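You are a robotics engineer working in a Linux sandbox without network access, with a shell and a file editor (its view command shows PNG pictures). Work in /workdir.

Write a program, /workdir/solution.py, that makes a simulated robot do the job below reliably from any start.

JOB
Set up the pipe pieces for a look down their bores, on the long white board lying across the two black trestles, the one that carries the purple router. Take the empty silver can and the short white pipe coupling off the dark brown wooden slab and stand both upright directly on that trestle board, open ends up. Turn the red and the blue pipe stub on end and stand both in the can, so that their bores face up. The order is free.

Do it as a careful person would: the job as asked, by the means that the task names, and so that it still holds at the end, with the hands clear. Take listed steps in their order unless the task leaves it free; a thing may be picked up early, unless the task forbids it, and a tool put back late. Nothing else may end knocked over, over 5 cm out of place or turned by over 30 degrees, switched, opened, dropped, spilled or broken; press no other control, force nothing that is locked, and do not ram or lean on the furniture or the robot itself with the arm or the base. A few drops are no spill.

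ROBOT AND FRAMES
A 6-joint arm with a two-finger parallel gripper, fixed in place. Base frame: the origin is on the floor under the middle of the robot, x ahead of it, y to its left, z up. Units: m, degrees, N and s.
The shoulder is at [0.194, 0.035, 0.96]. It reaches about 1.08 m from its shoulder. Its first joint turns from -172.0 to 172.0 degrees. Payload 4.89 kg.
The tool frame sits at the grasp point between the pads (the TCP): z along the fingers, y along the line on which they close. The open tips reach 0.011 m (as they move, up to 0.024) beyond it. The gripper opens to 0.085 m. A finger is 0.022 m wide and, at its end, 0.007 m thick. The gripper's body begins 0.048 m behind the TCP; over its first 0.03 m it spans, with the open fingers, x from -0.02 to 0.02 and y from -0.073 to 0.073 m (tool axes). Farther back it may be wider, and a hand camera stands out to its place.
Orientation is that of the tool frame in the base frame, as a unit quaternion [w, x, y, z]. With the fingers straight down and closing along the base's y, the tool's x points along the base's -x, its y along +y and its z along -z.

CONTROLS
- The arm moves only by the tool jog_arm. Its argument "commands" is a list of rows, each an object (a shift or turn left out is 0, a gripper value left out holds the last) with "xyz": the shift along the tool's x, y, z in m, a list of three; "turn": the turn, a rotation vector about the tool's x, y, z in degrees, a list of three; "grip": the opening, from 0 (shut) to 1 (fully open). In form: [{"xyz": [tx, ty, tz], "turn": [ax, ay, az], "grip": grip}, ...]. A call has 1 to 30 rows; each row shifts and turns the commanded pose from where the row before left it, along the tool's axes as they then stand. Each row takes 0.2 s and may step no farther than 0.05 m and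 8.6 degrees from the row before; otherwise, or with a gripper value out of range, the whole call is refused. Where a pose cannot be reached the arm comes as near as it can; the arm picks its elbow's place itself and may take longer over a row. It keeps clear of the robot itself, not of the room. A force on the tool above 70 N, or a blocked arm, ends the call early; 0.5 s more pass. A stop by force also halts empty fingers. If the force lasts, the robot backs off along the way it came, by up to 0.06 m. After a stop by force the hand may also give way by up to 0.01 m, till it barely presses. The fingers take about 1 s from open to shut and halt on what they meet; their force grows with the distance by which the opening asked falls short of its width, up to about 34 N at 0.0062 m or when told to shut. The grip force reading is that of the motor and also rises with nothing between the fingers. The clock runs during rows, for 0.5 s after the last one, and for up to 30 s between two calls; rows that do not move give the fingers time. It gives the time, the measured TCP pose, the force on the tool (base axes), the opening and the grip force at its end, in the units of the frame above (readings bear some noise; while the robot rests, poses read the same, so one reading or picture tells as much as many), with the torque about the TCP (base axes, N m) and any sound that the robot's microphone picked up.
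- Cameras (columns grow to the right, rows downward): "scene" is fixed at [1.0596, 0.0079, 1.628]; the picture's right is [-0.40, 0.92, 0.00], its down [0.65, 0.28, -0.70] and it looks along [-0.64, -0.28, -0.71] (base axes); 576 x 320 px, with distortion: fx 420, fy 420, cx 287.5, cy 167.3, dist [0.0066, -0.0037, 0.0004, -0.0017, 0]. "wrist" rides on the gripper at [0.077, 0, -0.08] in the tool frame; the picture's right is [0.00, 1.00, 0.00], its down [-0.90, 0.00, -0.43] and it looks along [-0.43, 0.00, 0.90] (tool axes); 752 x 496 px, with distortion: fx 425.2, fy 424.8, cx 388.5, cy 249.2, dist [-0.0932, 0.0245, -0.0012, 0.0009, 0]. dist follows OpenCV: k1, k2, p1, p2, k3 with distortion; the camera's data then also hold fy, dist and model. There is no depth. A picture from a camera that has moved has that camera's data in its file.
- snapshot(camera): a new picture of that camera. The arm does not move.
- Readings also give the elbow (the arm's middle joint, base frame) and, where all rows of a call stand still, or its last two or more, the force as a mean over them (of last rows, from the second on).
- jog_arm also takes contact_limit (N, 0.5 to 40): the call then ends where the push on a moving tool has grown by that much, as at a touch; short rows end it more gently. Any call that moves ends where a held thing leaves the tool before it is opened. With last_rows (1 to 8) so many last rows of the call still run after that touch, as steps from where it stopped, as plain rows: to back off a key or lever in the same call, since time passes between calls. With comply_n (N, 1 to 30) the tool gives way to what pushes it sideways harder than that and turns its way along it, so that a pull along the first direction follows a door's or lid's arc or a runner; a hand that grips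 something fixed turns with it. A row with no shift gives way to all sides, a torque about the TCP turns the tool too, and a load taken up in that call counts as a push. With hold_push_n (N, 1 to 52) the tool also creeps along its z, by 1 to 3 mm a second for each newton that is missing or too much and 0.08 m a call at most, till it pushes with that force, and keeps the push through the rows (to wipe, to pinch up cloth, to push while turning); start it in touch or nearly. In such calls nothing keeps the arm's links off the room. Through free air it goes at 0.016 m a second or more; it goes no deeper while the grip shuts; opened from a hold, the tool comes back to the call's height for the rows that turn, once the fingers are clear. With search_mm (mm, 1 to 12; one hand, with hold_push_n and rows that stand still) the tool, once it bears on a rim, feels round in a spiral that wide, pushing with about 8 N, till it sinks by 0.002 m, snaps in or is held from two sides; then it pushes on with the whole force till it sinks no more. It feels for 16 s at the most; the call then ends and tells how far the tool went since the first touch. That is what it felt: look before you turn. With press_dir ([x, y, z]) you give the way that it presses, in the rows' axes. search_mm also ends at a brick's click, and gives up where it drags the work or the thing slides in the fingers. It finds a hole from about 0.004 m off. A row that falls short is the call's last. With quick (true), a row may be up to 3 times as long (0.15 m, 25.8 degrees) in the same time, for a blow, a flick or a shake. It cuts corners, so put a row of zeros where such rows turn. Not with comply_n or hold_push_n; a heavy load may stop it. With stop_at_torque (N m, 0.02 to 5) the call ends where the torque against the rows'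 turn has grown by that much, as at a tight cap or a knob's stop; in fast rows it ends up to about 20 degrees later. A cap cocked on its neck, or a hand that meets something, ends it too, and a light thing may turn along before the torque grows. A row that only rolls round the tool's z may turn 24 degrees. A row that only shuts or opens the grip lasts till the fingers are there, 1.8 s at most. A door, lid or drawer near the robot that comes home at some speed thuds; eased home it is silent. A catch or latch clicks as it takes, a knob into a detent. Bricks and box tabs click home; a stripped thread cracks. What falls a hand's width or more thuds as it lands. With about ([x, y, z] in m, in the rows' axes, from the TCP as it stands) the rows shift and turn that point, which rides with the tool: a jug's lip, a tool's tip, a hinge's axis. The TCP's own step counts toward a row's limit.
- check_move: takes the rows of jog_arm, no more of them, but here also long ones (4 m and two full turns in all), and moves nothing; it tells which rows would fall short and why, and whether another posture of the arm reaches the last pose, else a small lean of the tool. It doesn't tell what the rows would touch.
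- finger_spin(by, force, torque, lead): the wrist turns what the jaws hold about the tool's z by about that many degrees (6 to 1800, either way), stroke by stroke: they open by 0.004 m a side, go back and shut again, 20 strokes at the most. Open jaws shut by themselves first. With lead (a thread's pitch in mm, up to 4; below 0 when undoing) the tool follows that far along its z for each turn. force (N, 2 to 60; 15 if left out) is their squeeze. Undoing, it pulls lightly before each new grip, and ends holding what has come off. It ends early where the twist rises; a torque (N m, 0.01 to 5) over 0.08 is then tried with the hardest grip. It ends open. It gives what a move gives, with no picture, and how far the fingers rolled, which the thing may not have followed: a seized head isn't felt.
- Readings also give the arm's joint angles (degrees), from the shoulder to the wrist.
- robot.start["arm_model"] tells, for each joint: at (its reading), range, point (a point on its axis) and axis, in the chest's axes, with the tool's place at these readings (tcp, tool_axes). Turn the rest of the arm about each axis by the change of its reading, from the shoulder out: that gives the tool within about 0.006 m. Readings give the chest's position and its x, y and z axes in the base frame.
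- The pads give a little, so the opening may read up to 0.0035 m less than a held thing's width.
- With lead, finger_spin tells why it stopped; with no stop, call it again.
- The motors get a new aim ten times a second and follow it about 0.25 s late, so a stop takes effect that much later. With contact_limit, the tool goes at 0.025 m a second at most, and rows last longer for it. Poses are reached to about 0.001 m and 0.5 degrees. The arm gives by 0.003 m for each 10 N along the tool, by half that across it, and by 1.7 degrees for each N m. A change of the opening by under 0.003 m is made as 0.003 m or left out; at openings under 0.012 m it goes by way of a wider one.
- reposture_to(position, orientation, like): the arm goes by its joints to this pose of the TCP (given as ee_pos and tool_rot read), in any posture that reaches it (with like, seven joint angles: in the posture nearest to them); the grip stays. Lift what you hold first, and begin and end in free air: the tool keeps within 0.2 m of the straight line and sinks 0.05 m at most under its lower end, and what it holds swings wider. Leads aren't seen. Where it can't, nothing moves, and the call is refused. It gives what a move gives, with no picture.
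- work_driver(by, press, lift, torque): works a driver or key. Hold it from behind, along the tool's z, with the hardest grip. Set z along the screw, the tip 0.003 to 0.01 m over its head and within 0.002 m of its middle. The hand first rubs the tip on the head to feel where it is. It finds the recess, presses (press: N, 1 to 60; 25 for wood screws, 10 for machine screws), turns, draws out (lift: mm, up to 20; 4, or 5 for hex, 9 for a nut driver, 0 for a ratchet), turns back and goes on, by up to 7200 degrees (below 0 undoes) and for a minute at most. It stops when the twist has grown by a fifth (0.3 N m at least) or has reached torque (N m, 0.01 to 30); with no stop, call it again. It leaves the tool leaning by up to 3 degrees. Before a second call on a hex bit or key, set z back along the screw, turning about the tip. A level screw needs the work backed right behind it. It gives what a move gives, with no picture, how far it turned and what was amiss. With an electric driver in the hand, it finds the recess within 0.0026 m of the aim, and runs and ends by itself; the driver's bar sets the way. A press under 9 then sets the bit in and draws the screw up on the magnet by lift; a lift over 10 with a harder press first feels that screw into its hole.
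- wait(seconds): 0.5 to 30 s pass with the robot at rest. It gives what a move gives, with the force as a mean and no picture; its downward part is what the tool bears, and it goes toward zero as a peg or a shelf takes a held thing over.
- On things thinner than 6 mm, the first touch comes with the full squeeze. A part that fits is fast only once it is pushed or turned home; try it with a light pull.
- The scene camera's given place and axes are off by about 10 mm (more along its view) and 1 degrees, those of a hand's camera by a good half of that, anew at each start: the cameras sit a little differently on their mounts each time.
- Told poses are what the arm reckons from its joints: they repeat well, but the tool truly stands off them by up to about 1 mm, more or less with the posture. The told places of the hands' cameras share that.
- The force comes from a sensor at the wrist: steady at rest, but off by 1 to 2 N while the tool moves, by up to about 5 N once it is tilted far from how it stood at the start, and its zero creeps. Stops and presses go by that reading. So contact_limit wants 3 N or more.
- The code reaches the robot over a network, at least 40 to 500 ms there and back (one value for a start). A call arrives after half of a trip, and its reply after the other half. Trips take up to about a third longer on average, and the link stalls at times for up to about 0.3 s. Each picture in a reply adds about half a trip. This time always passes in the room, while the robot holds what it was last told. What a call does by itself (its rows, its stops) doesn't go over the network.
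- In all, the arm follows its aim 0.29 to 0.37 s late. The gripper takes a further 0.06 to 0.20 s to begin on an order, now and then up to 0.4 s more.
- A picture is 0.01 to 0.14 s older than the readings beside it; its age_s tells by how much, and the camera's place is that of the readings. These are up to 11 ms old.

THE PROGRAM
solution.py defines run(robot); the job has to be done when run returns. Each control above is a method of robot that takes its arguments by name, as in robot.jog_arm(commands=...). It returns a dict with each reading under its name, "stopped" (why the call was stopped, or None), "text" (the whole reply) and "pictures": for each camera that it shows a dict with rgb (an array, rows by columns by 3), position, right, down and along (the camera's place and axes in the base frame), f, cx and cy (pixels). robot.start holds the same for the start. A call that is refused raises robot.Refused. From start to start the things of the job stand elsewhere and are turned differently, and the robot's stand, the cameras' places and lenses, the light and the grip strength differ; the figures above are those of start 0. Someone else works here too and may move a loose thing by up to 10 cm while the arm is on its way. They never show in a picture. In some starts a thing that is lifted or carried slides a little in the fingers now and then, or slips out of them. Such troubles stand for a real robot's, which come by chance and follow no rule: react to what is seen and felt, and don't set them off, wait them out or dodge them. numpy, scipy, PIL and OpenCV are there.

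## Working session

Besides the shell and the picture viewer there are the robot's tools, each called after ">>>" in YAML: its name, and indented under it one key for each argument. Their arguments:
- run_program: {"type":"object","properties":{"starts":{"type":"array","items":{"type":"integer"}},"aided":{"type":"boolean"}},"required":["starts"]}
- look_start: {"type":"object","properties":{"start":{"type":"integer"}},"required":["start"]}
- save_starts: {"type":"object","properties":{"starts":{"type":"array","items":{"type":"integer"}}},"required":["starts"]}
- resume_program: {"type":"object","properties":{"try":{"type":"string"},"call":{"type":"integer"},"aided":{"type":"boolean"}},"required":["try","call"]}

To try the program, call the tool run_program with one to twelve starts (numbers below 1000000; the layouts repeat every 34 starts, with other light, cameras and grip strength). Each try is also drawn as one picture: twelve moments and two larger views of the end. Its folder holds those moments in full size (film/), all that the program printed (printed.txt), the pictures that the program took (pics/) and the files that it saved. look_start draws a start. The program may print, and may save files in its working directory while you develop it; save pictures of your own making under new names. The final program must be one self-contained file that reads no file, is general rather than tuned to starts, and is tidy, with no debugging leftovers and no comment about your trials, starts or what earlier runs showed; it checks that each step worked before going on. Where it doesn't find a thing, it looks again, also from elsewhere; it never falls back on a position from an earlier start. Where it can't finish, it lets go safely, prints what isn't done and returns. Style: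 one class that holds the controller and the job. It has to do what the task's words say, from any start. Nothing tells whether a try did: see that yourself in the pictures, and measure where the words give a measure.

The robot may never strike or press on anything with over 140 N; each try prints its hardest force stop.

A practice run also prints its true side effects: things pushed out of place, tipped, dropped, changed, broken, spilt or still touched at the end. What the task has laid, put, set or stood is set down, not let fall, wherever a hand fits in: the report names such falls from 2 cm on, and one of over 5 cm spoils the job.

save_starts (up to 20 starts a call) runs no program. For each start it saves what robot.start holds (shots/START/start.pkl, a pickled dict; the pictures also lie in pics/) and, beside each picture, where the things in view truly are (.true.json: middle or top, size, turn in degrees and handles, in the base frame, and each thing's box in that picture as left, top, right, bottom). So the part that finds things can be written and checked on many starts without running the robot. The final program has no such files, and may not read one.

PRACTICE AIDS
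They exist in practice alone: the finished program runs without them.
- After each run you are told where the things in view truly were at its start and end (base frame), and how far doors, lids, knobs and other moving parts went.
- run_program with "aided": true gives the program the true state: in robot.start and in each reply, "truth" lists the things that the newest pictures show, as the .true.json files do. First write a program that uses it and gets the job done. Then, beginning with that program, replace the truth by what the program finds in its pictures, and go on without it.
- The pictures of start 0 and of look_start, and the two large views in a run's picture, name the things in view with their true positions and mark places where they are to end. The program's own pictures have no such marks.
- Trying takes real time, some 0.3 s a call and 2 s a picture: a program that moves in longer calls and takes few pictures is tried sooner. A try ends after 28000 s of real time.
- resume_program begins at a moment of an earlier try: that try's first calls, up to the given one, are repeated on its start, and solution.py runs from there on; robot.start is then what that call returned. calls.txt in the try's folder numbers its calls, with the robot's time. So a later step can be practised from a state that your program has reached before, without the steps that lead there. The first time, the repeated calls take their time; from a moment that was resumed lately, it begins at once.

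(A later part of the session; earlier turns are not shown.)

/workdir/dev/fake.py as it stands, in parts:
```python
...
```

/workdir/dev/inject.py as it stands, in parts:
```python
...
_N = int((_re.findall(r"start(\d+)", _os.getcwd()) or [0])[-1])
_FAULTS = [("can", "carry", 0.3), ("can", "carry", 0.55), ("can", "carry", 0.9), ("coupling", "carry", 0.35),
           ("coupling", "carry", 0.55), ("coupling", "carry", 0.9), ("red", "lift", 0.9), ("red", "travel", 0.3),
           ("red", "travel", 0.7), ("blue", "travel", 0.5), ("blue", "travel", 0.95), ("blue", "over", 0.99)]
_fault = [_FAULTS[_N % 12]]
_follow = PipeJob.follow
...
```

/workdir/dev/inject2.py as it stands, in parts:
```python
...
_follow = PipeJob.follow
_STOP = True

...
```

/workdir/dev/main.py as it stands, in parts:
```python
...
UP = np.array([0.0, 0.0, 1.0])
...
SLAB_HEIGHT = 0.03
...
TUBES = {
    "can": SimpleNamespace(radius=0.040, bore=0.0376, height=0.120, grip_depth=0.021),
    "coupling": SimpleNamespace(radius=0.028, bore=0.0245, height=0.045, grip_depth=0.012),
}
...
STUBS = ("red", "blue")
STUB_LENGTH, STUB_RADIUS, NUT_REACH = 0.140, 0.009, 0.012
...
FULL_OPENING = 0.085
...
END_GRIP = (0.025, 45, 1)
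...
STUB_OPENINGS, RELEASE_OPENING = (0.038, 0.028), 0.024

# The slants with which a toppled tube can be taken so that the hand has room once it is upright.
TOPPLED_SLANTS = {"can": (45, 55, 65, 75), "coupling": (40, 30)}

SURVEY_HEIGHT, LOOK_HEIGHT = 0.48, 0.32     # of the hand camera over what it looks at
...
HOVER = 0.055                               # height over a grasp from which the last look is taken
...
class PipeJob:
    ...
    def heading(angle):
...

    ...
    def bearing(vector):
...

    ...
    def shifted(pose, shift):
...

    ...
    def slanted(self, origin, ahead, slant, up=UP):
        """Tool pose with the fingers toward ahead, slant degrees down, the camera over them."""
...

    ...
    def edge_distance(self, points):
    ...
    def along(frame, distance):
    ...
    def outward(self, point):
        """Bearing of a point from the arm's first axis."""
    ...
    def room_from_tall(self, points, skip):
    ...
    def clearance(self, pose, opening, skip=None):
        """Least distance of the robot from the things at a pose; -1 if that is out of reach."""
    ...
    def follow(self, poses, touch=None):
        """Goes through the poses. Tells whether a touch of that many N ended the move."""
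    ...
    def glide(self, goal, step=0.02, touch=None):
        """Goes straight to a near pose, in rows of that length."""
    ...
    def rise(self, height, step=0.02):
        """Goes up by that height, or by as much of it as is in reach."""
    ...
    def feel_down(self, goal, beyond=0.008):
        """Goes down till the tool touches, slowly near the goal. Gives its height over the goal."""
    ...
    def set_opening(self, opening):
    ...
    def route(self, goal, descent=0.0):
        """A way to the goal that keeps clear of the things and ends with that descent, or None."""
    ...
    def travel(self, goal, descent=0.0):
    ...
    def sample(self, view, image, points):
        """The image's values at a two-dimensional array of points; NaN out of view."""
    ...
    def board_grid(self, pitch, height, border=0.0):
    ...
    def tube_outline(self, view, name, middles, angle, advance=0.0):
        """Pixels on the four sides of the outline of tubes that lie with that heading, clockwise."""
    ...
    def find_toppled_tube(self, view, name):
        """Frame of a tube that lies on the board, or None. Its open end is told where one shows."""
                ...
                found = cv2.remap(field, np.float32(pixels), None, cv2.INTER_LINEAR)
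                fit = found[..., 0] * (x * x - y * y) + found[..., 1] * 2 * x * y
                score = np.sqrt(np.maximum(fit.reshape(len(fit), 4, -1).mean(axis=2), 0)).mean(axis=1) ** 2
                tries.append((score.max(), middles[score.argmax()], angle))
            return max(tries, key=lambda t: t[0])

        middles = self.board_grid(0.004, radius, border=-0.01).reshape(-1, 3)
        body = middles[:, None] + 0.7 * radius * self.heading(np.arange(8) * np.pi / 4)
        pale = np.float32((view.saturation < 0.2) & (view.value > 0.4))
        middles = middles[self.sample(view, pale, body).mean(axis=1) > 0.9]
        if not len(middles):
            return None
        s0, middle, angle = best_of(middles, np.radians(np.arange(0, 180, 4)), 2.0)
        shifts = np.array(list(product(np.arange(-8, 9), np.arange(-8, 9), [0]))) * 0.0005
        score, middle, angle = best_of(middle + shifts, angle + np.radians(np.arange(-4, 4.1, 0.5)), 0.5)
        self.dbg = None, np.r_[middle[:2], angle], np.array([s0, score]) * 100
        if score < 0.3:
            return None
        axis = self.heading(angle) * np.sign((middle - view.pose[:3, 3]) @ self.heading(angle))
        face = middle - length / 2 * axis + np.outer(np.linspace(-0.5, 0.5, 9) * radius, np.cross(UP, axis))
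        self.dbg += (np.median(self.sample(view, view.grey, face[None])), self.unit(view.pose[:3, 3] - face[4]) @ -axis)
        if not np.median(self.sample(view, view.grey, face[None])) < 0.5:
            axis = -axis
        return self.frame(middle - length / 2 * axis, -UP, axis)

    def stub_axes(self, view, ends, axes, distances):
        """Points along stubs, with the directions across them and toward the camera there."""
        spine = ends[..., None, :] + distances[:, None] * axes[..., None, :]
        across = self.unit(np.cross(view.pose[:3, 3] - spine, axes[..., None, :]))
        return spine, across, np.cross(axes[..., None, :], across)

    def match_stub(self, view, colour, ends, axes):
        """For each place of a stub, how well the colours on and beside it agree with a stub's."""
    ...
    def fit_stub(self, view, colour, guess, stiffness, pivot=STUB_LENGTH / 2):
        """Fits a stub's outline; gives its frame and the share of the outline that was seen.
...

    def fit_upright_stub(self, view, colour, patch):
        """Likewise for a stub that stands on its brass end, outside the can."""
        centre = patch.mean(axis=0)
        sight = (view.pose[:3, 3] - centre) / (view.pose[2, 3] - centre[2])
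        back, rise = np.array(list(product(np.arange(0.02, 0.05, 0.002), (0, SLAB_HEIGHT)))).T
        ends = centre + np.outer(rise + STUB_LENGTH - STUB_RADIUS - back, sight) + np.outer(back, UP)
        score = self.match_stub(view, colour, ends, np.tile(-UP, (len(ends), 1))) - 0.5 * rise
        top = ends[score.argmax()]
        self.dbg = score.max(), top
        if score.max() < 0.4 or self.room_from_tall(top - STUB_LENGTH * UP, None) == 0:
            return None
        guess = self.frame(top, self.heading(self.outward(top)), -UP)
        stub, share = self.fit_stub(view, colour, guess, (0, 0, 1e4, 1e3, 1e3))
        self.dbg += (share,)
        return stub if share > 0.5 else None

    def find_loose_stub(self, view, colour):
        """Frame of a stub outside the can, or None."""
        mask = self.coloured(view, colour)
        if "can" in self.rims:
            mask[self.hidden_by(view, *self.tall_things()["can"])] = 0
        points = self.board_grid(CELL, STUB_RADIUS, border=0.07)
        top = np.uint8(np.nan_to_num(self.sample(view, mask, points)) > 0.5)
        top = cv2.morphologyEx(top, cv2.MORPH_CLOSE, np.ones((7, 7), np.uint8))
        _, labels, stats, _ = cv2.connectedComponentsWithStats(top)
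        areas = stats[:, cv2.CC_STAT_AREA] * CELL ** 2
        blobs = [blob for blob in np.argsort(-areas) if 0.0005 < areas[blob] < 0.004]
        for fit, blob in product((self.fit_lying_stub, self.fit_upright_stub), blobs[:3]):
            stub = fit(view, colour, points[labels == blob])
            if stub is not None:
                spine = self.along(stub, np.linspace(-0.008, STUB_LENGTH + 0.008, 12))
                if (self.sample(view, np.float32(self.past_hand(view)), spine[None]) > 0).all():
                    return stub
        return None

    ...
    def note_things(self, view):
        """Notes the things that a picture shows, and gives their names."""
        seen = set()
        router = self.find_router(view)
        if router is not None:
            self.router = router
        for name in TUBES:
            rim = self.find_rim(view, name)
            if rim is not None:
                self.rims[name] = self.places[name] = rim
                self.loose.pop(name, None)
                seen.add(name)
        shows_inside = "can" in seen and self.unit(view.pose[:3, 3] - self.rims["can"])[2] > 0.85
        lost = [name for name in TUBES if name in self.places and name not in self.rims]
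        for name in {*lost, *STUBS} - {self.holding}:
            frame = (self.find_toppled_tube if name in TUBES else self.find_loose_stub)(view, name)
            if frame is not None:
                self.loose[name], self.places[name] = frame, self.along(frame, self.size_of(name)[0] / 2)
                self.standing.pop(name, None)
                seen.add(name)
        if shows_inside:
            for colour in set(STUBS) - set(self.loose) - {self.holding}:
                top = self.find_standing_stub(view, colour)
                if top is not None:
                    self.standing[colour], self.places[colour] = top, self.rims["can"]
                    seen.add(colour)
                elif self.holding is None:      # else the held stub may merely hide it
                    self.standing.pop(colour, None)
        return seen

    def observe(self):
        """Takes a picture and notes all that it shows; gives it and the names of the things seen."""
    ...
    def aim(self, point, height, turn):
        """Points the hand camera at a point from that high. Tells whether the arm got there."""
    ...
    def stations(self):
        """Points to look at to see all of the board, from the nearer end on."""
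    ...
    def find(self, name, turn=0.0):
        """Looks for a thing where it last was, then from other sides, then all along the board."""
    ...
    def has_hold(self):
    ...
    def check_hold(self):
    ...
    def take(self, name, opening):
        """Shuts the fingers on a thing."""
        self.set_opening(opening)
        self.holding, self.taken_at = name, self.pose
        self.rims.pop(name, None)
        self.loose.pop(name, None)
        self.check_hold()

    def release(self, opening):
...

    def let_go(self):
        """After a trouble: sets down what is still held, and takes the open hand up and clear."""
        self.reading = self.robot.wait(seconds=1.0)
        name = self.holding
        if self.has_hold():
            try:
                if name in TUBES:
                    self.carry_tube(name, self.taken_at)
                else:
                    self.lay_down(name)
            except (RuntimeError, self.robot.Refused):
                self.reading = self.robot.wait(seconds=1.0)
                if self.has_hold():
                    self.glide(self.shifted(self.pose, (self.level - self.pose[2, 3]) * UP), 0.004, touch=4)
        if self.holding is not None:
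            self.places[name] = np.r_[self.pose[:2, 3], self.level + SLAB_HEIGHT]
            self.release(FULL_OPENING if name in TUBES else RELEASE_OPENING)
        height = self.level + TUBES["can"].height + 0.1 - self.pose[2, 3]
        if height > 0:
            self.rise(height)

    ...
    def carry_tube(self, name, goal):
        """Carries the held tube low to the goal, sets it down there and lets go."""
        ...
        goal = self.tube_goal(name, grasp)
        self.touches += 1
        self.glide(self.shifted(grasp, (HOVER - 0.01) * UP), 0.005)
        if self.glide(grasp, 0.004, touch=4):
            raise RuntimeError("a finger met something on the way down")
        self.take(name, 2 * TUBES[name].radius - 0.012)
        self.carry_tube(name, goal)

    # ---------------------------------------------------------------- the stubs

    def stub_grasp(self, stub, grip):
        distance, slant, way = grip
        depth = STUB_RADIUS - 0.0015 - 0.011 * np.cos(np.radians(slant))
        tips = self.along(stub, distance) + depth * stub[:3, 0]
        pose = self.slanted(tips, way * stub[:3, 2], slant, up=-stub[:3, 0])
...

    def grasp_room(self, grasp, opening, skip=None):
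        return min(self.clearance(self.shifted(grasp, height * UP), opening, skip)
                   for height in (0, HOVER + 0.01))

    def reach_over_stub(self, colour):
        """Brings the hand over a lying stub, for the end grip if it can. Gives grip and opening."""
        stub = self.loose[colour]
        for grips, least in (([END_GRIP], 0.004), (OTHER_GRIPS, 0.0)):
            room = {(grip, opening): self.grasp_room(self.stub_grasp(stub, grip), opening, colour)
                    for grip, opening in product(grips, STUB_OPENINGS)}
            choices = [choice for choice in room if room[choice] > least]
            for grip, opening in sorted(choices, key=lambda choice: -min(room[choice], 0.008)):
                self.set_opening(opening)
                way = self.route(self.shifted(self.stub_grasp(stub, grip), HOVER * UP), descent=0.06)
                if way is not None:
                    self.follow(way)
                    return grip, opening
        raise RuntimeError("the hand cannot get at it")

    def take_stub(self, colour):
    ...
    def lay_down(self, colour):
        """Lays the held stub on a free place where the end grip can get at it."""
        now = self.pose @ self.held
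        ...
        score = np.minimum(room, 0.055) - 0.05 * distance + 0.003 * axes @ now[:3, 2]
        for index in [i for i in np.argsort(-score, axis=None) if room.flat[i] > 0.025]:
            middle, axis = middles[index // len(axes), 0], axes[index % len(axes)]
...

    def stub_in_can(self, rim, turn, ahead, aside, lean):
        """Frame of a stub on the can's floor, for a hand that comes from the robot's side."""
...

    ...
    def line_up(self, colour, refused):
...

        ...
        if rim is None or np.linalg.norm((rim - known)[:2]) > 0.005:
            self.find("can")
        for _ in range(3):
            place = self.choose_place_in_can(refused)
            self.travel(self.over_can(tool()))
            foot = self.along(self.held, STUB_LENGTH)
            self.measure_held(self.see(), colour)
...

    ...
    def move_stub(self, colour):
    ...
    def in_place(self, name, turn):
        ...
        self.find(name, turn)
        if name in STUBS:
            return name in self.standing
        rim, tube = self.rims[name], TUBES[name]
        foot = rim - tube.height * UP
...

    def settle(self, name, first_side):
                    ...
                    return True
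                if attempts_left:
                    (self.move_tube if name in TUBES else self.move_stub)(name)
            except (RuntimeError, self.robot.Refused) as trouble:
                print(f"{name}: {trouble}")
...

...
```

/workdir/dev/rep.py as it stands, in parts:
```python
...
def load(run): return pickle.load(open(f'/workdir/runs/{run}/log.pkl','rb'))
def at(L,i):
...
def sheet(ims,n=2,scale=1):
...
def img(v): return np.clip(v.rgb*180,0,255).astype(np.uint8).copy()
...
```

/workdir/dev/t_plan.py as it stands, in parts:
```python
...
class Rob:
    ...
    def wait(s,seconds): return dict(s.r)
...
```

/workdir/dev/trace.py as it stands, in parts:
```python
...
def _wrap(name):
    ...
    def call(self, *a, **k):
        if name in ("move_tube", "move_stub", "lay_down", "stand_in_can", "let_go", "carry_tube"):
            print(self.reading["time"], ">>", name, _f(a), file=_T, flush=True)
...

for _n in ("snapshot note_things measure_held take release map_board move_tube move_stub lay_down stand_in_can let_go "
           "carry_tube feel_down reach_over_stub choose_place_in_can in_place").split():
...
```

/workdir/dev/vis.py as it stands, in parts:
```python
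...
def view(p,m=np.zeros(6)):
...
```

```bash
cd /workdir; python - <<'EOF'
p='dev/main.py'; s=open(p).read()
def rep(a,b):
    global s
    assert s.count(a)==1,(s.count(a),a)
    s=s.replace(a,b)
rep('''# The slants with which a toppled tube can be taken so that the hand has room once it is upright.
TOPPLED_SLANTS = {"can": (45, 55, 65, 75), "coupling": (40, 30)}
''','''# For a toppled tube: the least share of its outline that shows as sharp edges, and the slants
# with which it can be taken so that the hand still has room once it is upright.
TOPPLED = {"can": SimpleNamespace(outline=0.42, slants=(45, 55, 65, 75)),
           "coupling": SimpleNamespace(outline=0.58, slants=(40, 30))}
''')
rep("(view.saturation < 0.2) & (view.value > 0.4)","(view.saturation < 0.2) & (view.value > 0.3)")
rep('''        if score < 0.3:
            return None
        axis = self.heading(angle)''','''        if score < TOPPLED[name].outline:
            return None
        axis = self.heading(angle)''')
rep('''        self.loose.pop(name, None)
        for point in self.stations():
''','''        self.rims.pop(name, None)
        self.loose.pop(name, None)
        for point in self.stations():
''')
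rep('''        if self.has_hold():
            try:
                if name in TUBES:
                    self.carry_tube(name, self.taken_at)
                else:
                    self.lay_down(name)
            except (RuntimeError, self.robot.Refused):
                self.reading = self.robot.wait(seconds=1.0)
                if self.has_hold():
                    self.glide(self.shifted(self.pose, (self.level - self.pose[2, 3]) * UP), 0.004, touch=4)
        if self.holding is not None:
''','''        try:
            if self.has_hold() and name in STUBS:
                self.lay_down(name)
            elif self.has_hold() and self.held is None:
                self.carry_tube(name, self.taken_at)
        except (RuntimeError, self.robot.Refused):
            self.reading = self.robot.wait(seconds=1.0)
        if self.has_hold():
            self.glide(self.shifted(self.pose, (self.level - self.pose[2, 3]) * UP), 0.004, touch=4)
        if self.holding is not None:
''')
rep('''    def let_go(self):
''','''    def grasp_room(self, grasp, opening, skip=None):
        return min(self.clearance(self.shifted(grasp, height * UP), opening, skip)
                   for height in (0, HOVER + 0.01))

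    def put_down(self, frames, opening):
        """Sets the held thing down in the first of those frames that the hand can get to; gives it."""
        for frame in frames:
            pose = frame @ np.linalg.inv(self.held)
            way = self.grasp_room(pose, opening) > 0.012 and self.route(self.shifted(pose, HOVER * UP))
            if way:
                self.follow(way)
                self.check_hold()
                self.feel_down(pose, beyond=0.015)
                self.release(opening)
                return frame
        raise RuntimeError("there is no free place for it on the board")

    def let_go(self):
''')
rep('''    def grasp_room(self, grasp, opening, skip=None):
        return min(self.clearance(self.shifted(grasp, height * UP), opening, skip)
                   for height in (0, HOVER + 0.01))

    def reach_over_stub''','''    def reach_over_stub''')
a=s.index('        for index in [i for i in np.argsort(-score, axis=None) if room.flat[i] > 0.025]:'); b=s.index('    def stub_in_can')
s=s[:a]+'''
        def places():
            for index in [i for i in np.argsort(-score, axis=None) if room.flat[i] > 0.025]:
                middle, axis = middles[index // len(axes), 0], axes[index % len(axes)]
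                stubs = [self.frame(middle - STUB_LENGTH / 2 * line, -UP, line)
                         for line in self.heading(self.bearing(axis) + np.array([0, 0.25, -0.25]))]
                if all(self.grasp_room(self.stub_grasp(stub, END_GRIP), STUB_OPENINGS[0]) > 0.012
                       for stub in stubs):
                    yield stubs[0]

        self.loose[colour] = self.put_down(places(), STUB_OPENINGS[1])
        self.places[colour] = self.along(self.loose[colour], STUB_LENGTH / 2)
        self.rise(HOVER + 0.02, 0.015)

'''+s[b:]
rep('''    # ---------------------------------------------------------------- the stubs
''','''    def toppled_grasp(self, name):
        """Looks into an end of a toppled tube; gives a slanted grasp at an end that is open."""
        length = TUBES[name].height
        face, other = sorted(self.along(self.loose[name], (0, length)), key=self.radius_of)
        turn = self.bearing(other - face) - self.outward(face)
        if not (self.aim(face, LOOK_HEIGHT, turn) and name in self.observe()[1] and name in self.loose):
            raise RuntimeError("its open end is not found")
        frames = [self.loose[name]]
        if name == "coupling":
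            frames.append(self.frame(self.along(frames[0], length), -UP, -frames[0][:3, 2]))
        for least, slant, frame in product((0.01, 0.0), TOPPLED[name].slants, frames):
            grasp = self.slanted(self.along(frame, 0.015) + 0.002 * UP, frame[:3, 2], slant)
            if self.grasp_room(grasp, FULL_OPENING, name) > least:
                return grasp, frame
        raise RuntimeError("the hand cannot get at it")

    def right_tube(self, name):
        """Takes a toppled tube, turns it upright and stands it on a free part of the board."""
        tube = TUBES[name]
        self.set_opening(FULL_OPENING)
        grasp, lying = self.toppled_grasp(name)
        self.travel(self.shifted(grasp, (HOVER + 0.01) * UP), descent=0.03)
        self.touches += 1
        if self.glide(grasp, 0.004, touch=4):
            raise RuntimeError("a finger met something on the way down")
        self.held = np.linalg.inv(self.pose) @ lying
        self.take(name, 2 * tube.radius - 0.012)
        self.rise(HOVER + 0.01, 0.01)
        self.check_hold()
        spots = self.board_grid(0.02, 0).reshape(-1, 3)
        room = np.minimum(self.room(spots), self.edge_distance(spots)) - tube.radius
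        score = np.minimum(room, 0.045) - 0.25 * np.linalg.norm(spots - lying[:3, 3], axis=1)
        frames = (self.frame(spots[i] + tube.height * UP, self.heading(self.outward(spots[i]) + turn), -UP)
                  for i in np.argsort(-score) if room[i] > 0.02 for turn in (0, 0.7, -0.7, 1.4, -1.4))
        self.rims[name] = self.places[name] = self.put_down(frames, FULL_OPENING)[:3, 3]
        self.rise(HOVER + 0.02, 0.01)

    # ---------------------------------------------------------------- the stubs
''')
rep('''            self.find("can")
        for _ in range(3):
''','''            self.find("can")
            if "can" not in self.rims:
                raise RuntimeError("the can has toppled")
        for _ in range(3):
''')
rep('''        if name in STUBS:
            return name in self.standing
''','''        if name in STUBS or name in self.loose:
            return name in self.standing
''')
rep('''                if attempts_left:
                    (self.move_tube if name in TUBES else self.move_stub)(name)
''','''                if attempts_left and name in STUBS:
                    self.move_stub(name)
                elif attempts_left:
                    (self.right_tube if name in self.loose else self.move_tube)(name)
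''')
open(p,'w').write(s)
EOF
sed -i 's/"snapshot note_things/"right_tube toppled_grasp put_down snapshot note_things/; s/if name in ("move_tube", /if name in ("right_tube", "move_tube", /' dev/trace.py
cd dev; cat > t_up.py <<'EOF'
from rep import *
import glob
L=load('014_start608')
for i in range(15,32):
    j,v=at(L,i); j.dbg=None; f=j.find_loose_stub(v,'red')
    print(i,None if f is None else (1000*(j.along(f,.07)-[0.593,-0.151,0.879])).round(1),j.dbg and np.round([j.dbg[0],*j.dbg[2:]],2))
n=0
for d in sorted(glob.glob('../runs/01[034]_*')):
    r=d.split('/')[-1]
    if '608' in r: continue
    L=load(r)
    for i in range(4,len(L)):
        j,v=at(L,i)
        for c in M.STUBS:
            if c==j.holding: continue
            j.dbg=None; f=j.find_loose_stub(v,c); n+=1
            if j.dbg and j.dbg[0]>0.3: print(r,i,c,f is not None,np.round([j.dbg[0],*j.dbg[2:]],2))
print(n)
EOF
export OMP_NUM_THREADS=1 OPENBLAS_NUM_THREADS=1; python t_up.py
```

```text
15 None [0.55 0.39]
16 None [0.52 0.41]
17 None [0.5  0.35]
18 None None
19 [-1.5  0.  -1.7] [0.54 0.69]
20 None None
21 None None
22 None [0.51 0.39]
23 [-0.6  1.4 -1.7] [0.53 0.61]
24 None [0.56 0.41]
25 None None
26 None None
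27 None [0.73 0.8 ]
28 None None
29 [-0.4  1.2 -1.7] [0.53 0.63]
30 None [0.57 0.41]
31 None [0.5  0.35]
010_start211 19 blue False [0.46 0.06]
010_start213 12 red False [0.43 0.07]
010_start213 32 blue False [0.43 0.07]
010_start214 9 blue False [0.32]
010_start220 11 red False [0.45 0.06]
010_start229 7 red False [0.39]
010_start237 19 blue False [0.44 0.07]
013_start281 11 red False [0.42 0.07]
013_start281 19 blue False [0.43 0.07]
013_start286 12 red False [0.46 0.11]
013_start291 18 blue False [0.43 0.06]
013_start292 9 red False [0.39]
013_start294 7 blue False [0.45 0.24]
013_start294 11 red False [0.41 0.07]
013_start294 19 blue False [0.3]
013_start296 4 blue False [0.35]
013_start297 7 red False [0.39]
013_start298 12 red False [0.45 0.07]
013_start298 20 blue False [0.44 0.06]
014_start600 9 blue False [0.44 0.2 ]
014_start600 13 red False [0.42 0.07]
014_start600 21 blue False [0.44 0.07]
014_start602 4 blue False [0.37]
014_start603 7 red False [0.4  0.26]
014_start605 12 red False [0.45 0.07]
014_start607 14 blue False [0.34]
014_start607 15 red False [0.38]
014_start609 11 red False [0.45 0.06]
014_start609 20 blue False [0.45 0.04]
1543
```

```bash
cd /workdir/dev; python - <<'EOF'
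p='main.py'; s=open(p).read()
a='''        self.dbg += (share,)
        return stub if share > 0.5 else None'''
assert a in s
s=s.replace(a,'''        return stub if share > 0.32 else None''')
s=s.replace("        self.dbg = score.max(), top\n","")
s=s.replace("if score.max() < 0.4 or self.room_from_tall","if score.max() < 0.45 or self.room_from_tall")
import re
s=re.sub(r"\n        self\.dbg \+?= .*","",s)
s=s.replace("s0, middle, angle = best_of","_, middle, angle = best_of")
open(p,'w').write(s)
EOF
grep -n dbg main.py; export OMP_NUM_THREADS=1 OPENBLAS_NUM_THREADS=1; sed -i '/^n=0/,$d' t_up.py; python t_up.py | grep -v 'None None'
cd ..; sed -i 's/^_STOP = True/_STOP = False/' dev/inject2.py; cat dev/main.py dev/trace.py dev/inject2.py > solution.py; python -m pyflakes dev/main.py 2>&1 | head
```

```text
15 [-9.9 -5.1 28.3] None
17 [-5.2  7.8 28.3] None
19 [-1.5  0.  -1.7] None
22 [-5.1  8.2 28.3] None
23 [-0.6  1.4 -1.7] None
24 [-9.9 -4.8 28.3] None
29 [-0.4  1.2 -1.7] None
30 [-9.9 -5.1 28.3] None
31 [-5.3  8.4 28.3] None
python3.13: No module named pyflakes
```

>>> run_program:
  starts: [612,613,614,615,616,618,619,620,621,622]
  aided: true

```text
start 612: the program ran to its end; ended at 316 s after 162 calls; force stops 0; side effects: none; picture: runs/016_start612/film.png
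truly, at the start (base frame, m): stir stick can middle [0.642, -0.113, 0.899], turned -31.0 degrees; primed board middle [0.58, 0.02, 0.799], turned -83.0 degrees; drain coupling middle [0.667, -0.21, 0.861], turned 180.0 degrees; red pipe stub middle [0.517, -0.294, 0.818], turned -68.0 degrees; blue pipe stub middle [0.741, -0.48, 0.818], turned -13.0 degrees; walnut worktop sample middle [0.66, -0.15, 0.824], turned -83.0 degrees
truly, at the end (base frame, m): stir stick can middle [0.596, 0.126, 0.869], turned -112.0 degrees; primed board middle [0.58, 0.02, 0.799], turned -83.0 degrees; drain coupling middle [0.693, -0.335, 0.831], turned -180.0 degrees; red pipe stub middle [0.615, 0.13, 0.883], turned 15.0 degrees; blue pipe stub middle [0.578, 0.121, 0.883], turned 15.0 degrees; battery pack middle [0.54, 0.4, 1.021], turned -170.0 degrees; trim router middle [0.536, 0.399, 0.903], turned -170.0 degrees; walnut worktop sample middle [0.66, -0.15, 0.824], turned -83.0 degrees
truly, parts that move: trim router switch turns from 0 (shut) to 50 (open) degrees: -0 at the start, -0 to -0 on the way, -0 at the end
can: the held thing left the tool
Done: can and coupling stand on the board, and both stubs stand in the can.

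start 613: the program ran to its end; ended at 276 s after 163 calls; force stops 0; side effects: none; picture: runs/016_start613/film.png
truly, at the start (base frame, m): stir stick can middle [0.735, -0.099, 0.899], turned 100.0 degrees; primed board middle [0.68, 0.02, 0.799], turned -83.0 degrees; drain coupling middle [0.758, -0.218, 0.861], turned -55.0 degrees; red pipe stub middle [0.739, -0.315, 0.818], turned -165.0 degrees; blue pipe stub middle [0.645, -0.527, 0.818], turned -39.0 degrees; walnut worktop sample middle [0.76, -0.15, 0.824], turned -83.0 degrees
truly, at the end (base frame, m): stir stick can middle [0.696, 0.129, 0.869], turned 29.0 degrees; primed board middle [0.68, 0.02, 0.799], turned -83.0 degrees; drain coupling middle [0.638, -0.211, 0.831], turned -55.0 degrees; red pipe stub middle [0.713, 0.133, 0.883], turned 177.0 degrees; blue pipe stub middle [0.683, 0.127, 0.883], turned 177.0 degrees; battery pack middle [0.64, 0.4, 1.021], turned -170.0 degrees; trim router middle [0.636, 0.399, 0.903], turned -170.0 degrees; walnut worktop sample middle [0.76, -0.15, 0.824], turned -83.0 degrees
truly, parts that move: trim router switch turns from 0 (shut) to 50 (open) degrees: -0 at the start, -0 to -0 on the way, -0 at the end
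can: the held thing left the tool
Done: can and coupling stand on the board, and both stubs stand in the can.

start 614: the program ran to its end; ended at 241 s after 145 calls; force stops 0; side effects: none; picture: runs/016_start614/film.png
truly, at the start (base frame, m): stir stick can middle [0.703, -0.145, 0.899], turned -180.0 degrees; primed board middle [0.63, -0.03, 0.799], turned -83.0 degrees; drain coupling middle [0.704, -0.243, 0.861], turned 108.0 degrees; red pipe stub middle [0.655, -0.412, 0.818], turned -108.0 degrees; blue pipe stub middle [0.727, -0.409, 0.818], turned 73.0 degrees; battery pack middle [0.59, 0.35, 1.021], turned -170.0 degrees; trim router middle [0.586, 0.349, 0.903], turned -170.0 degrees
truly, at the end (base frame, m): stir stick can middle [0.624, 0.097, 0.869], turned 99.0 degrees; primed board middle [0.63, -0.03, 0.799], turned -83.0 degrees; drain coupling middle [0.585, -0.241, 0.831], turned 108.0 degrees; red pipe stub middle [0.645, 0.101, 0.883], turned -130.0 degrees; blue pipe stub middle [0.609, 0.095, 0.883], turned -158.0 degrees; battery pack middle [0.59, 0.35, 1.021], turned -170.0 degrees; trim router middle [0.586, 0.349, 0.903], turned -170.0 degrees
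truly, parts that move: trim router switch turns from 0 (shut) to 50 (open) degrees: -0 at the start, -0 to -0 on the way, -0 at the end
can: the held thing left the tool
Done: can and coupling stand on the board, and both stubs stand in the can.

start 615: the program ran to its end; ended at 413 s after 194 calls; force stops 0; side effects: none; picture: runs/016_start615/film.png
truly, at the start (base frame, m): stir stick can middle [0.678, -0.131, 0.899], turned 95.0 degrees; primed board middle [0.63, -0.03, 0.799], turned -83.0 degrees; drain coupling middle [0.695, -0.253, 0.861], turned -91.0 degrees; red pipe stub middle [0.563, -0.336, 0.818], turned 51.0 degrees; blue pipe stub middle [0.653, -0.522, 0.818], turned 159.0 degrees
truly, at the end (base frame, m): stir stick can middle [0.623, 0.095, 0.869], turned -8.0 degrees; primed board middle [0.63, -0.03, 0.799], turned -83.0 degrees; drain coupling middle [0.744, -0.384, 0.831], turned -90.0 degrees; red pipe stub middle [0.646, 0.098, 0.883], turned 146.0 degrees; blue pipe stub middle [0.608, 0.092, 0.883], turned 146.0 degrees; battery pack middle [0.59, 0.35, 1.021], turned -170.0 degrees; trim router middle [0.586, 0.349, 0.903], turned -170.0 degrees; trim router switch middle [0.582, 0.394, 0.919], turned to -0.0 degrees (shut 0.0, open 50.0)
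truly, parts that move: trim router switch turns from 0 (shut) to 50 (open) degrees: -0 at the start, -0 to -0 on the way, -0 at the end
can: the held thing left the tool
can: a finger met something on the way down
can: a finger met something on the way down
Done: can and coupling stand on the board, and both stubs stand in the can.

start 616: the program ran to its end; ended at 275 s after 164 calls; force stops 0; side effects: none; picture: runs/016_start616/film.png
truly, at the start (base frame, m): stir stick can middle [0.726, -0.156, 0.899], turned -94.0 degrees; primed board middle [0.63, -0.03, 0.799], turned -83.0 degrees; drain coupling middle [0.717, -0.26, 0.861], turned 180.0 degrees; red pipe stub middle [0.607, -0.463, 0.818], turned 85.0 degrees; blue pipe stub middle [0.802, -0.427, 0.818], turned 79.0 degrees; walnut worktop sample middle [0.71, -0.2, 0.824], turned -83.0 degrees
truly, at the end (base frame, m): stir stick can middle [0.622, 0.095, 0.869], turned 171.0 degrees; primed board middle [0.63, -0.03, 0.799], turned -83.0 degrees; drain coupling middle [0.586, -0.263, 0.831], turned -180.0 degrees; red pipe stub middle [0.64, 0.098, 0.883], turned -66.0 degrees; blue pipe stub middle [0.604, 0.092, 0.883], turned -66.0 degrees; battery pack middle [0.59, 0.35, 1.021], turned -170.0 degrees; trim router middle [0.586, 0.349, 0.903], turned -170.0 degrees
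truly, parts that move: trim router switch turns from 0 (shut) to 50 (open) degrees: -0 at the start, -0 to -0 on the way, -0 at the end
can: the held thing left the tool
Done: can and coupling stand on the board, and both stubs stand in the can.

start 618: the program ran to its end; ended at 305 s after 168 calls; force stops 0; side effects: none; picture: runs/016_start618/film.png
truly, at the start (base frame, m): stir stick can middle [0.772, -0.214, 0.899], turned -101.0 degrees; primed board middle [0.68, -0.08, 0.799], turned -83.0 degrees; drain coupling middle [0.744, -0.308, 0.861], turned -97.0 degrees; red pipe stub middle [0.833, -0.457, 0.818], turned 99.0 degrees; blue pipe stub middle [0.674, -0.48, 0.818], turned -35.0 degrees
truly, at the end (base frame, m): stir stick can middle [0.675, -0.055, 0.869], turned -101.0 degrees; primed board middle [0.68, -0.08, 0.799], turned -83.0 degrees; drain coupling middle [0.635, -0.303, 0.831], turned 85.0 degrees; red pipe stub middle [0.691, -0.057, 0.883], turned 33.0 degrees; blue pipe stub middle [0.661, -0.054, 0.883], turned 33.0 degrees; battery pack middle [0.64, 0.3, 1.021], turned -170.0 degrees; walnut worktop sample middle [0.76, -0.25, 0.824], turned -83.0 degrees
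truly, parts that move: trim router switch turns from 0 (shut) to 50 (open) degrees: -0 at the start, -0 to -0 on the way, -0 at the end
coupling: the held thing left the tool
Done: can and coupling stand on the board, and both stubs stand in the can.

start 619: the program ran to its end; ended at 340 s after 165 calls; force stops 0; side effects: none; picture: runs/016_start619/film.png
truly, at the start (base frame, m): stir stick can middle [0.753, -0.145, 0.899], turned -180.0 degrees; primed board middle [0.68, -0.03, 0.799], turned -83.0 degrees; drain coupling middle [0.767, -0.26, 0.861], turned -180.0 degrees; red pipe stub middle [0.638, -0.243, 0.818], turned 94.0 degrees; blue pipe stub middle [0.72, -0.51, 0.818], turned -140.0 degrees
truly, at the end (base frame, m): stir stick can middle [0.674, -0.008, 0.869], turned 179.0 degrees; primed board middle [0.68, -0.03, 0.799], turned -83.0 degrees; drain coupling middle [0.79, -0.376, 0.831], turned -100.0 degrees; red pipe stub middle [0.698, -0.007, 0.883], turned -159.0 degrees; blue pipe stub middle [0.68, -0.017, 0.881], turned 160.0 degrees; battery pack middle [0.64, 0.35, 1.021], turned -170.0 degrees; walnut worktop sample middle [0.76, -0.2, 0.824], turned -83.0 degrees
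truly, parts that move: trim router switch turns from 0 (shut) to 50 (open) degrees: -0 at the start, -0 to -0 on the way, -0 at the end
coupling: the held thing left the tool
Done: can and coupling stand on the board, and both stubs stand in the can.

start 620: the program ran to its end; ended at 325 s after 170 calls; force stops 0; side effects: none; picture: runs/016_start620/film.png
truly, at the start (base frame, m): stir stick can middle [0.722, -0.094, 0.899], turned 15.0 degrees; primed board middle [0.63, 0.02, 0.799], turned -83.0 degrees; drain coupling middle [0.741, -0.213, 0.861], turned 115.0 degrees; red pipe stub middle [0.723, -0.315, 0.818], turned -1.0 degrees; blue pipe stub middle [0.658, -0.39, 0.818], turned -170.0 degrees; walnut worktop sample middle [0.71, -0.15, 0.824], turned -83.0 degrees
truly, at the end (base frame, m): stir stick can middle [0.626, 0.044, 0.869], turned 17.0 degrees; primed board middle [0.63, 0.02, 0.799], turned -83.0 degrees; drain coupling middle [0.588, -0.203, 0.831], turned -88.0 degrees; red pipe stub middle [0.643, 0.045, 0.883], turned 164.0 degrees; blue pipe stub middle [0.613, 0.043, 0.883], turned 165.0 degrees; battery pack middle [0.59, 0.4, 1.021], turned -170.0 degrees; walnut worktop sample middle [0.71, -0.15, 0.824], turned -83.0 degrees
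truly, parts that move: trim router switch turns from 0 (shut) to 50 (open) degrees: -0 at the start, -0 to -0 on the way, -0 at the end
coupling: the held thing left the tool
Done: can and coupling stand on the board, and both stubs stand in the can.

start 621: the program ran to its end; ended at 321 s after 185 calls; force stops 0; side effects: none; picture: runs/016_start621/film.png
truly, at the start (base frame, m): stir stick can middle [0.653, -0.095, 0.899], turned -180.0 degrees; primed board middle [0.58, 0.02, 0.799], turned -83.0 degrees; drain coupling middle [0.649, -0.21, 0.861], turned -72.0 degrees; red pipe stub middle [0.634, -0.518, 0.818], turned 162.0 degrees; blue pipe stub middle [0.705, -0.332, 0.818], turned -179.0 degrees
truly, at the end (base frame, m): stir stick can middle [0.577, 0.035, 0.869], turned 180.0 degrees; primed board middle [0.58, 0.02, 0.799], turned -83.0 degrees; drain coupling middle [0.531, -0.162, 0.831], turned 94.0 degrees; red pipe stub middle [0.599, 0.037, 0.883], turned -74.0 degrees; blue pipe stub middle [0.567, 0.035, 0.883], turned -74.0 degrees; walnut worktop sample middle [0.66, -0.15, 0.824], turned -83.0 degrees; battery pack middle [0.54, 0.4, 1.021], turned -170.0 degrees
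truly, parts that move: trim router switch turns from 0 (shut) to 50 (open) degrees: -0 at the start, -0 to -0 on the way, -0 at the end
coupling: the held thing left the tool
Done: can and coupling stand on the board, and both stubs stand in the can.

start 622: the program ran to its end; ended at 293 s after 170 calls; force stops 0; side effects: none; picture: runs/016_start622/film.png
truly, at the start (base frame, m): stir stick can middle [0.703, -0.145, 0.899], turned -180.0 degrees; primed board middle [0.63, -0.03, 0.799], turned -83.0 degrees; drain coupling middle [0.715, -0.248, 0.861], turned 115.0 degrees; red pipe stub middle [0.647, -0.397, 0.818], turned 16.0 degrees; blue pipe stub middle [0.671, -0.526, 0.818], turned -58.0 degrees; battery pack middle [0.59, 0.35, 1.021], turned -170.0 degrees; trim router middle [0.586, 0.349, 0.903], turned -170.0 degrees
truly, at the end (base frame, m): stir stick can middle [0.628, -0.014, 0.869], turned 180.0 degrees; primed board middle [0.63, -0.03, 0.799], turned -83.0 degrees; drain coupling middle [0.578, -0.171, 0.831], turned -86.0 degrees; red pipe stub middle [0.652, -0.014, 0.883], turned -168.0 degrees; blue pipe stub middle [0.634, -0.005, 0.881], turned -160.0 degrees; walnut worktop sample middle [0.71, -0.2, 0.824], turned -83.0 degrees; battery pack middle [0.59, 0.35, 1.021], turned -170.0 degrees
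truly, parts that move: trim router switch turns from 0 (shut) to 50 (open) degrees: -0 at the start, -0 to -0 on the way, -0 at the end
coupling: the held thing left the tool
Done: can and coupling stand on the board, and both stubs stand in the can.
```

```bash
cd /workdir/dev; export OMP_NUM_THREADS=1 OPENBLAS_NUM_THREADS=1; grep -A34 INJECTED ../runs/016_start615/trace.txt | grep -v let_go | cut -c1-175; grep -h ' put_down\| feel_down' ../runs/016_start61[24]/trace.txt | cut -c1-150| head -8; python - <<'EOF'
from rep import *
L=load('014_start608')
for i in (15,16,17,19,23,27):
    j,v=at(L,i); out=[]
    top=np.array([0.593,-0.151,j.level+0.14]); sight=(v.pose[:3,3]-top)/(v.pose[2,3]-top[2])
    for rise in (0,0.03):
        t=top+rise*sight
        st,sh=j.fit_stub(v,'red',j.frame(t,j.heading(j.outward(t)),-UP),(0,0,1e4,1e3,1e3))
        out.append((round(sh,2),(1000*(st[:3,3]-top)).round(1).tolist(),j.match_stub(v,'red',st[None,:3,3],st[None,:3,2]).round(2).tolist()))
    print(i,out)
EOF
```

```text
55.6 INJECTED can 0.028 [0.6521, -0.0673, 1.0065]
55.6 !! carry_tube RuntimeError('the held thing left the tool') [0.6521, -0.0673, 1.0065] 0.0852 [0.2, -0.3, 0.3]
55.6 !! move_tube RuntimeError('the held thing left the tool') [0.6521, -0.0673, 1.0065] 0.0852 [0.2, -0.3, 0.3]
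58.8 release (0.0850) None w 0.0852 at [0.6523, -0.0673, 1.0065]
63.5 note_things (view)  #6 can[0.6262, 0.0335, 0.8473] coupling[0.6941, -0.2531, 0.8844]
63.5 in_place (can,0.7000) False 
63.5 >> right_tube (can)
73.4 note_things (view)  #7 can[0.6238, 0.0335, 0.8473]
73.4 toppled_grasp (can) ([0.6136, 0.0773, 0.8493],[0.6103, 0.092, 0.8473]) 
88.6 !! right_tube RuntimeError('a finger met something on the way down') [0.6143, 0.0775, 0.8693] 0.0852 [0.3, -0.8, -0.4]
99.3 note_things (view)  #8 can[0.6258, 0.035, 0.8473]
99.3 in_place (can,-0.7000) False 
99.3 >> right_tube (can)
106.4 note_things (view)  #9 can[0.6228, 0.0335, 0.8473]
106.4 toppled_grasp (can) ([0.6123, 0.0773, 0.8493],[0.6087, 0.0918, 0.8473]) 
121.7 !! right_tube RuntimeError('a finger met something on the way down') [0.612, 0.0773, 0.8691] 0.0852 [-0.2, -0.7, -0.6]
131.2 note_things (view)  #10 can[0.6248, 0.0345, 0.8473]
131.2 in_place (can,0.0000) False 
131.2 >> right_tube (can)
139.9 note_things (view)  #11 can[0.6258, 0.034, 0.8473]
139.9 toppled_grasp (can) ([0.6179, 0.0783, 0.8493],[0.6153, 0.0931, 0.8473]) 
157.2 take (can,0.0680) None w 0.0801 at [0.6182, 0.0782, 0.8488]
174.0 feel_down ([0.6233, 0.0948, 0.9122]) 0.0022 
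175.5 release (0.0850) None w 0.0852 at [0.6233, 0.0942, 0.9145]
175.5 put_down (<generator object PipeJob.right_tube.<locals>.<genexpr> at 0,0.0850) [0.6246, 0.0953, 0.9273] 
178.2 right_tube (can) None 
184.5 note_things (view)  #12 can[0.6233, 0.0943, 0.9283]
184.5 in_place (can,0.0000) True 
188.8 note_things (view)  #13 blue[0.6524, -0.5218, 0.8163] coupling[0.6946, -0.2532, 0.885] red[0.5627, -0.3365, 0.8163]
133.3 feel_down ([0.5949, 0.1266, 0.9135]) 0.0025 
134.6 put_down (<generator object PipeJob.right_tube.<locals>.<genexpr> at 0,0.0850) [0.5965, 0.1271, 0.9273] 
168.5 feel_down ([0.6925, -0.3347, 0.8403]) 0.0017 
196.9 feel_down ([0.494, -0.2367, 0.8335]) -0.0006 
225.1 feel_down ([0.6009, 0.1264, 0.9441]) 0.0007 
258.4 feel_down ([0.6812, -0.4652, 0.8335]) -0.0004 
291.2 feel_down ([0.571, 0.1196, 0.9462]) -0.0009 
89.4 feel_down ([0.6226, 0.096, 0.9134]) -0.0004 
15 [(np.float64(0.78), [-0.7, -0.7, 0.0], [0.52]), (np.float64(0.39), [-9.9, -5.1, 30.0], [0.54])]
16 [(np.float64(0.63), [-0.3, 1.0, 0.0], [0.51]), (np.float64(0.41), [-10.2, 2.2, 30.0], [0.48])]
17 [(np.float64(0.65), [0.9, 1.4, 0.0], [0.46]), (np.float64(0.35), [-5.2, 7.8, 30.0], [0.47])]
19 [(np.float64(0.69), [-1.5, 0.0, -0.0], [0.55]), (np.float64(0.54), [-6.1, -9.8, 30.0], [0.54])]
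23 [(np.float64(0.61), [-0.6, 1.4, 0.0], [0.53]), (np.float64(0.44), [-10.6, 2.5, 30.0], [0.49])]
27 [(np.float64(0.8), [-1.2, 2.1, -0.0], [0.71]), (np.float64(0.52), [-8.8, 24.7, 30.0], [0.72])]
```

```bash
cd /workdir/dev; export OMP_NUM_THREADS=1 OPENBLAS_NUM_THREADS=1; python - <<'EOF'
p='main.py'; s=open(p).read()
a=s.index('    def fit_upright_stub'); b=s.index('    def find_loose_stub')
s=s[:a]+'''    def fit_upright_stub(self, view, colour, patch):
        """Likewise for a stub that stands on its brass end, outside the can."""
        centre, back = patch.mean(axis=0), np.arange(0.02, 0.05, 0.002)
        sight = (view.pose[:3, 3] - centre) / (view.pose[2, 3] - centre[2])
        best, best_share = None, 0.5
        for rise in (0, SLAB_HEIGHT):
            tops = centre + np.outer(rise + STUB_LENGTH - STUB_RADIUS - back, sight) + np.outer(back, UP)
            score = self.match_stub(view, colour, tops, np.tile(-UP, (len(tops), 1)))
            top = tops[score.argmax()]
            if score.max() > 0.4 and self.room_from_tall(top - STUB_LENGTH * UP, None) > 0:
                guess = self.frame(top, self.heading(self.outward(top)), -UP)
                stub, share = self.fit_stub(view, colour, guess, (0, 0, 1e4, 1e3, 1e3))
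                if share > best_share:
                    best, best_share = stub, share
        return best

'''+s[b:]
def rep(a,b):
    global s
    assert s.count(a)==1,(s.count(a),a)
    s=s.replace(a,b)
rep('''        for least, slant, frame in product((0.01, 0.0), TOPPLED[name].slants, frames):
''','''        frames.sort(key=lambda frame: -self.room(frame[None, :3, 3], name)[0])
        for frame, least, slant in product(frames, (0.01, 0.0), TOPPLED[name].slants):
''')
open(p,'w').write(s)
EOF
python t_up.py | grep -v 'None None'; python - <<'EOF'
from rep import *
ims=[]
for r,I in (('016_start615',(6,7,9,11)),('016_start614',(6,7)),('016_start612',(7,)),('016_start616',(7,))):
  L=load(r)
  for i in I:
    j,v=at(L,i); f=j.find_toppled_tube(v,'can'); im=img(v)
    if f is not None:
        print(r,i,j.along(f,.06).round(4),np.degrees(j.bearing(f[:3,2])).round(1),np.median(j.sample(v,v.grey,f[None,None,:3,3])))
        for p in j.tube_outline(v,'can',j.along(f,.06),j.bearing(f[:3,2])): cv2.circle(im,tuple(p.round().astype(int)),1,(255,0,0),-1)
    ims.append(im[20:340,200:600])
sheet(ims,4,1)
EOF
```

```text
15 [-0.7 -0.7 -1.7] None
16 [-0.4  1.  -1.7] None
17 [ 0.9  1.4 -1.7] None
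19 [-1.5  0.  -1.7] None
22 [ 0.9  1.8 -1.7] None
23 [-0.6  1.4 -1.7] None
24 [-0.5 -0.3 -1.7] None
29 [-0.4  1.2 -1.7] None
30 [-0.5 -0.6 -1.7] None
31 [ 0.8  1.9 -1.7] None
016_start615 6 [0.6262 0.0335 0.8473] -81.5 0.6648574
016_start615 7 [0.6238 0.0335 0.8473] -77.0 0.16530867
016_start615 9 [0.6228 0.0335 0.8473] -76.5 0.18066819
016_start615 11 [0.6258 0.034  0.8473] -80.0 0.1553022
016_start614 6 [0.6435 0.0437 0.8482] -79.0 0.8600651
016_start614 7 [0.644  0.0412 0.8482] -79.0 0.25834206
016_start616 7 [0.635  0.0276 0.8474] -77.5 0.21568814
```

View /workdir/dev/v.png

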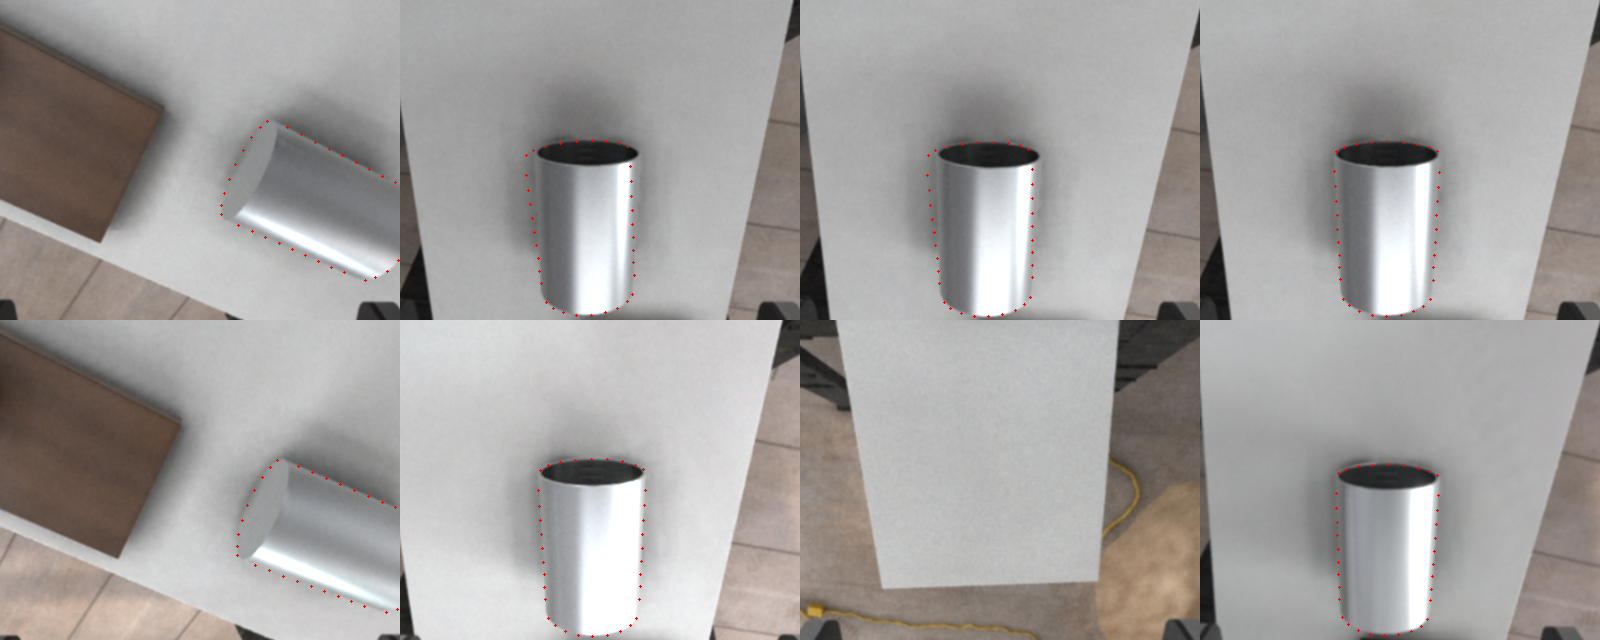

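```bash
cd /workdir/dev; export OMP_NUM_THREADS=1 OPENBLAS_NUM_THREADS=1; python - <<'EOF'
p='main.py'; s=open(p).read()
a=s.index('        face = middle - length / 2 * axis + np.outer'); b=s.index('    def stub_axes')
s=s[:a]+'''        near, far = middle - length / 2 * axis, middle + length / 2 * axis
        face = near + np.outer(np.linspace(-1.25, 1.25, 101) * radius, np.cross(UP, axis))
        dark = self.sample(view, view.grey, face[None])[0] < 0.45
        mouth, foot = (face[dark].mean(axis=0), far) if dark.mean() > 0.6 else (far, near)
        return self.frame(mouth, -UP, foot - mouth)

'''+s[b:]
open(p,'w').write(s)
EOF
python - <<'EOF'
from rep import *
for r,I in (('016_start615',(6,7,9,11)),('016_start614',(6,7)),('016_start616',(7,))):
  L=load(r)
  for i in I:
    j,v=at(L,i); f=j.find_toppled_tube(v,'can')
    print(r,i,f[:3,3].round(4),np.degrees(j.bearing(f[:3,2])).round(1))
EOF
python - <<'EOF'
s=open('/workdir/dev/inject.py').read()
a=s.index('_FAULTS = '); b=s.index('_fault = [')
s=s[:a]+'''_FAULTS = [("red", "travel", 0.75), ("red", "travel", 0.85), ("red", "travel", 1.0), ("red", "over", 0.3), ("red", "over", 0.5), ("blue", "travel", 0.6),
           ("blue", "travel", 0.75), ("blue", "travel", 0.85), ("red", "travel", 0.7), ("blue", "travel", 1.0), ("blue", "over", 0.3), ("blue", "over", 0.55)]
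'''+s[b:]
open('/workdir/dev/inject3.py','w').write(s)
EOF
cd ..; cat dev/main.py dev/trace.py dev/inject3.py > solution.py; python -c "import ast;ast.parse(open('solution.py').read())"
```

```text
016_start615 6 [0.6174 0.0928 0.8473] -81.5
016_start615 7 [0.6181 0.0938 0.8473] -80.8
016_start615 9 [0.6156 0.0935 0.8473] -79.8
016_start615 11 [0.6148 0.093  0.8473] -79.8
016_start614 6 [0.632  0.1026 0.8482] -79.0
016_start614 7 [0.6325 0.1001 0.8482] -79.0
016_start616 7 [0.6215 0.0861 0.8474] -77.3
```

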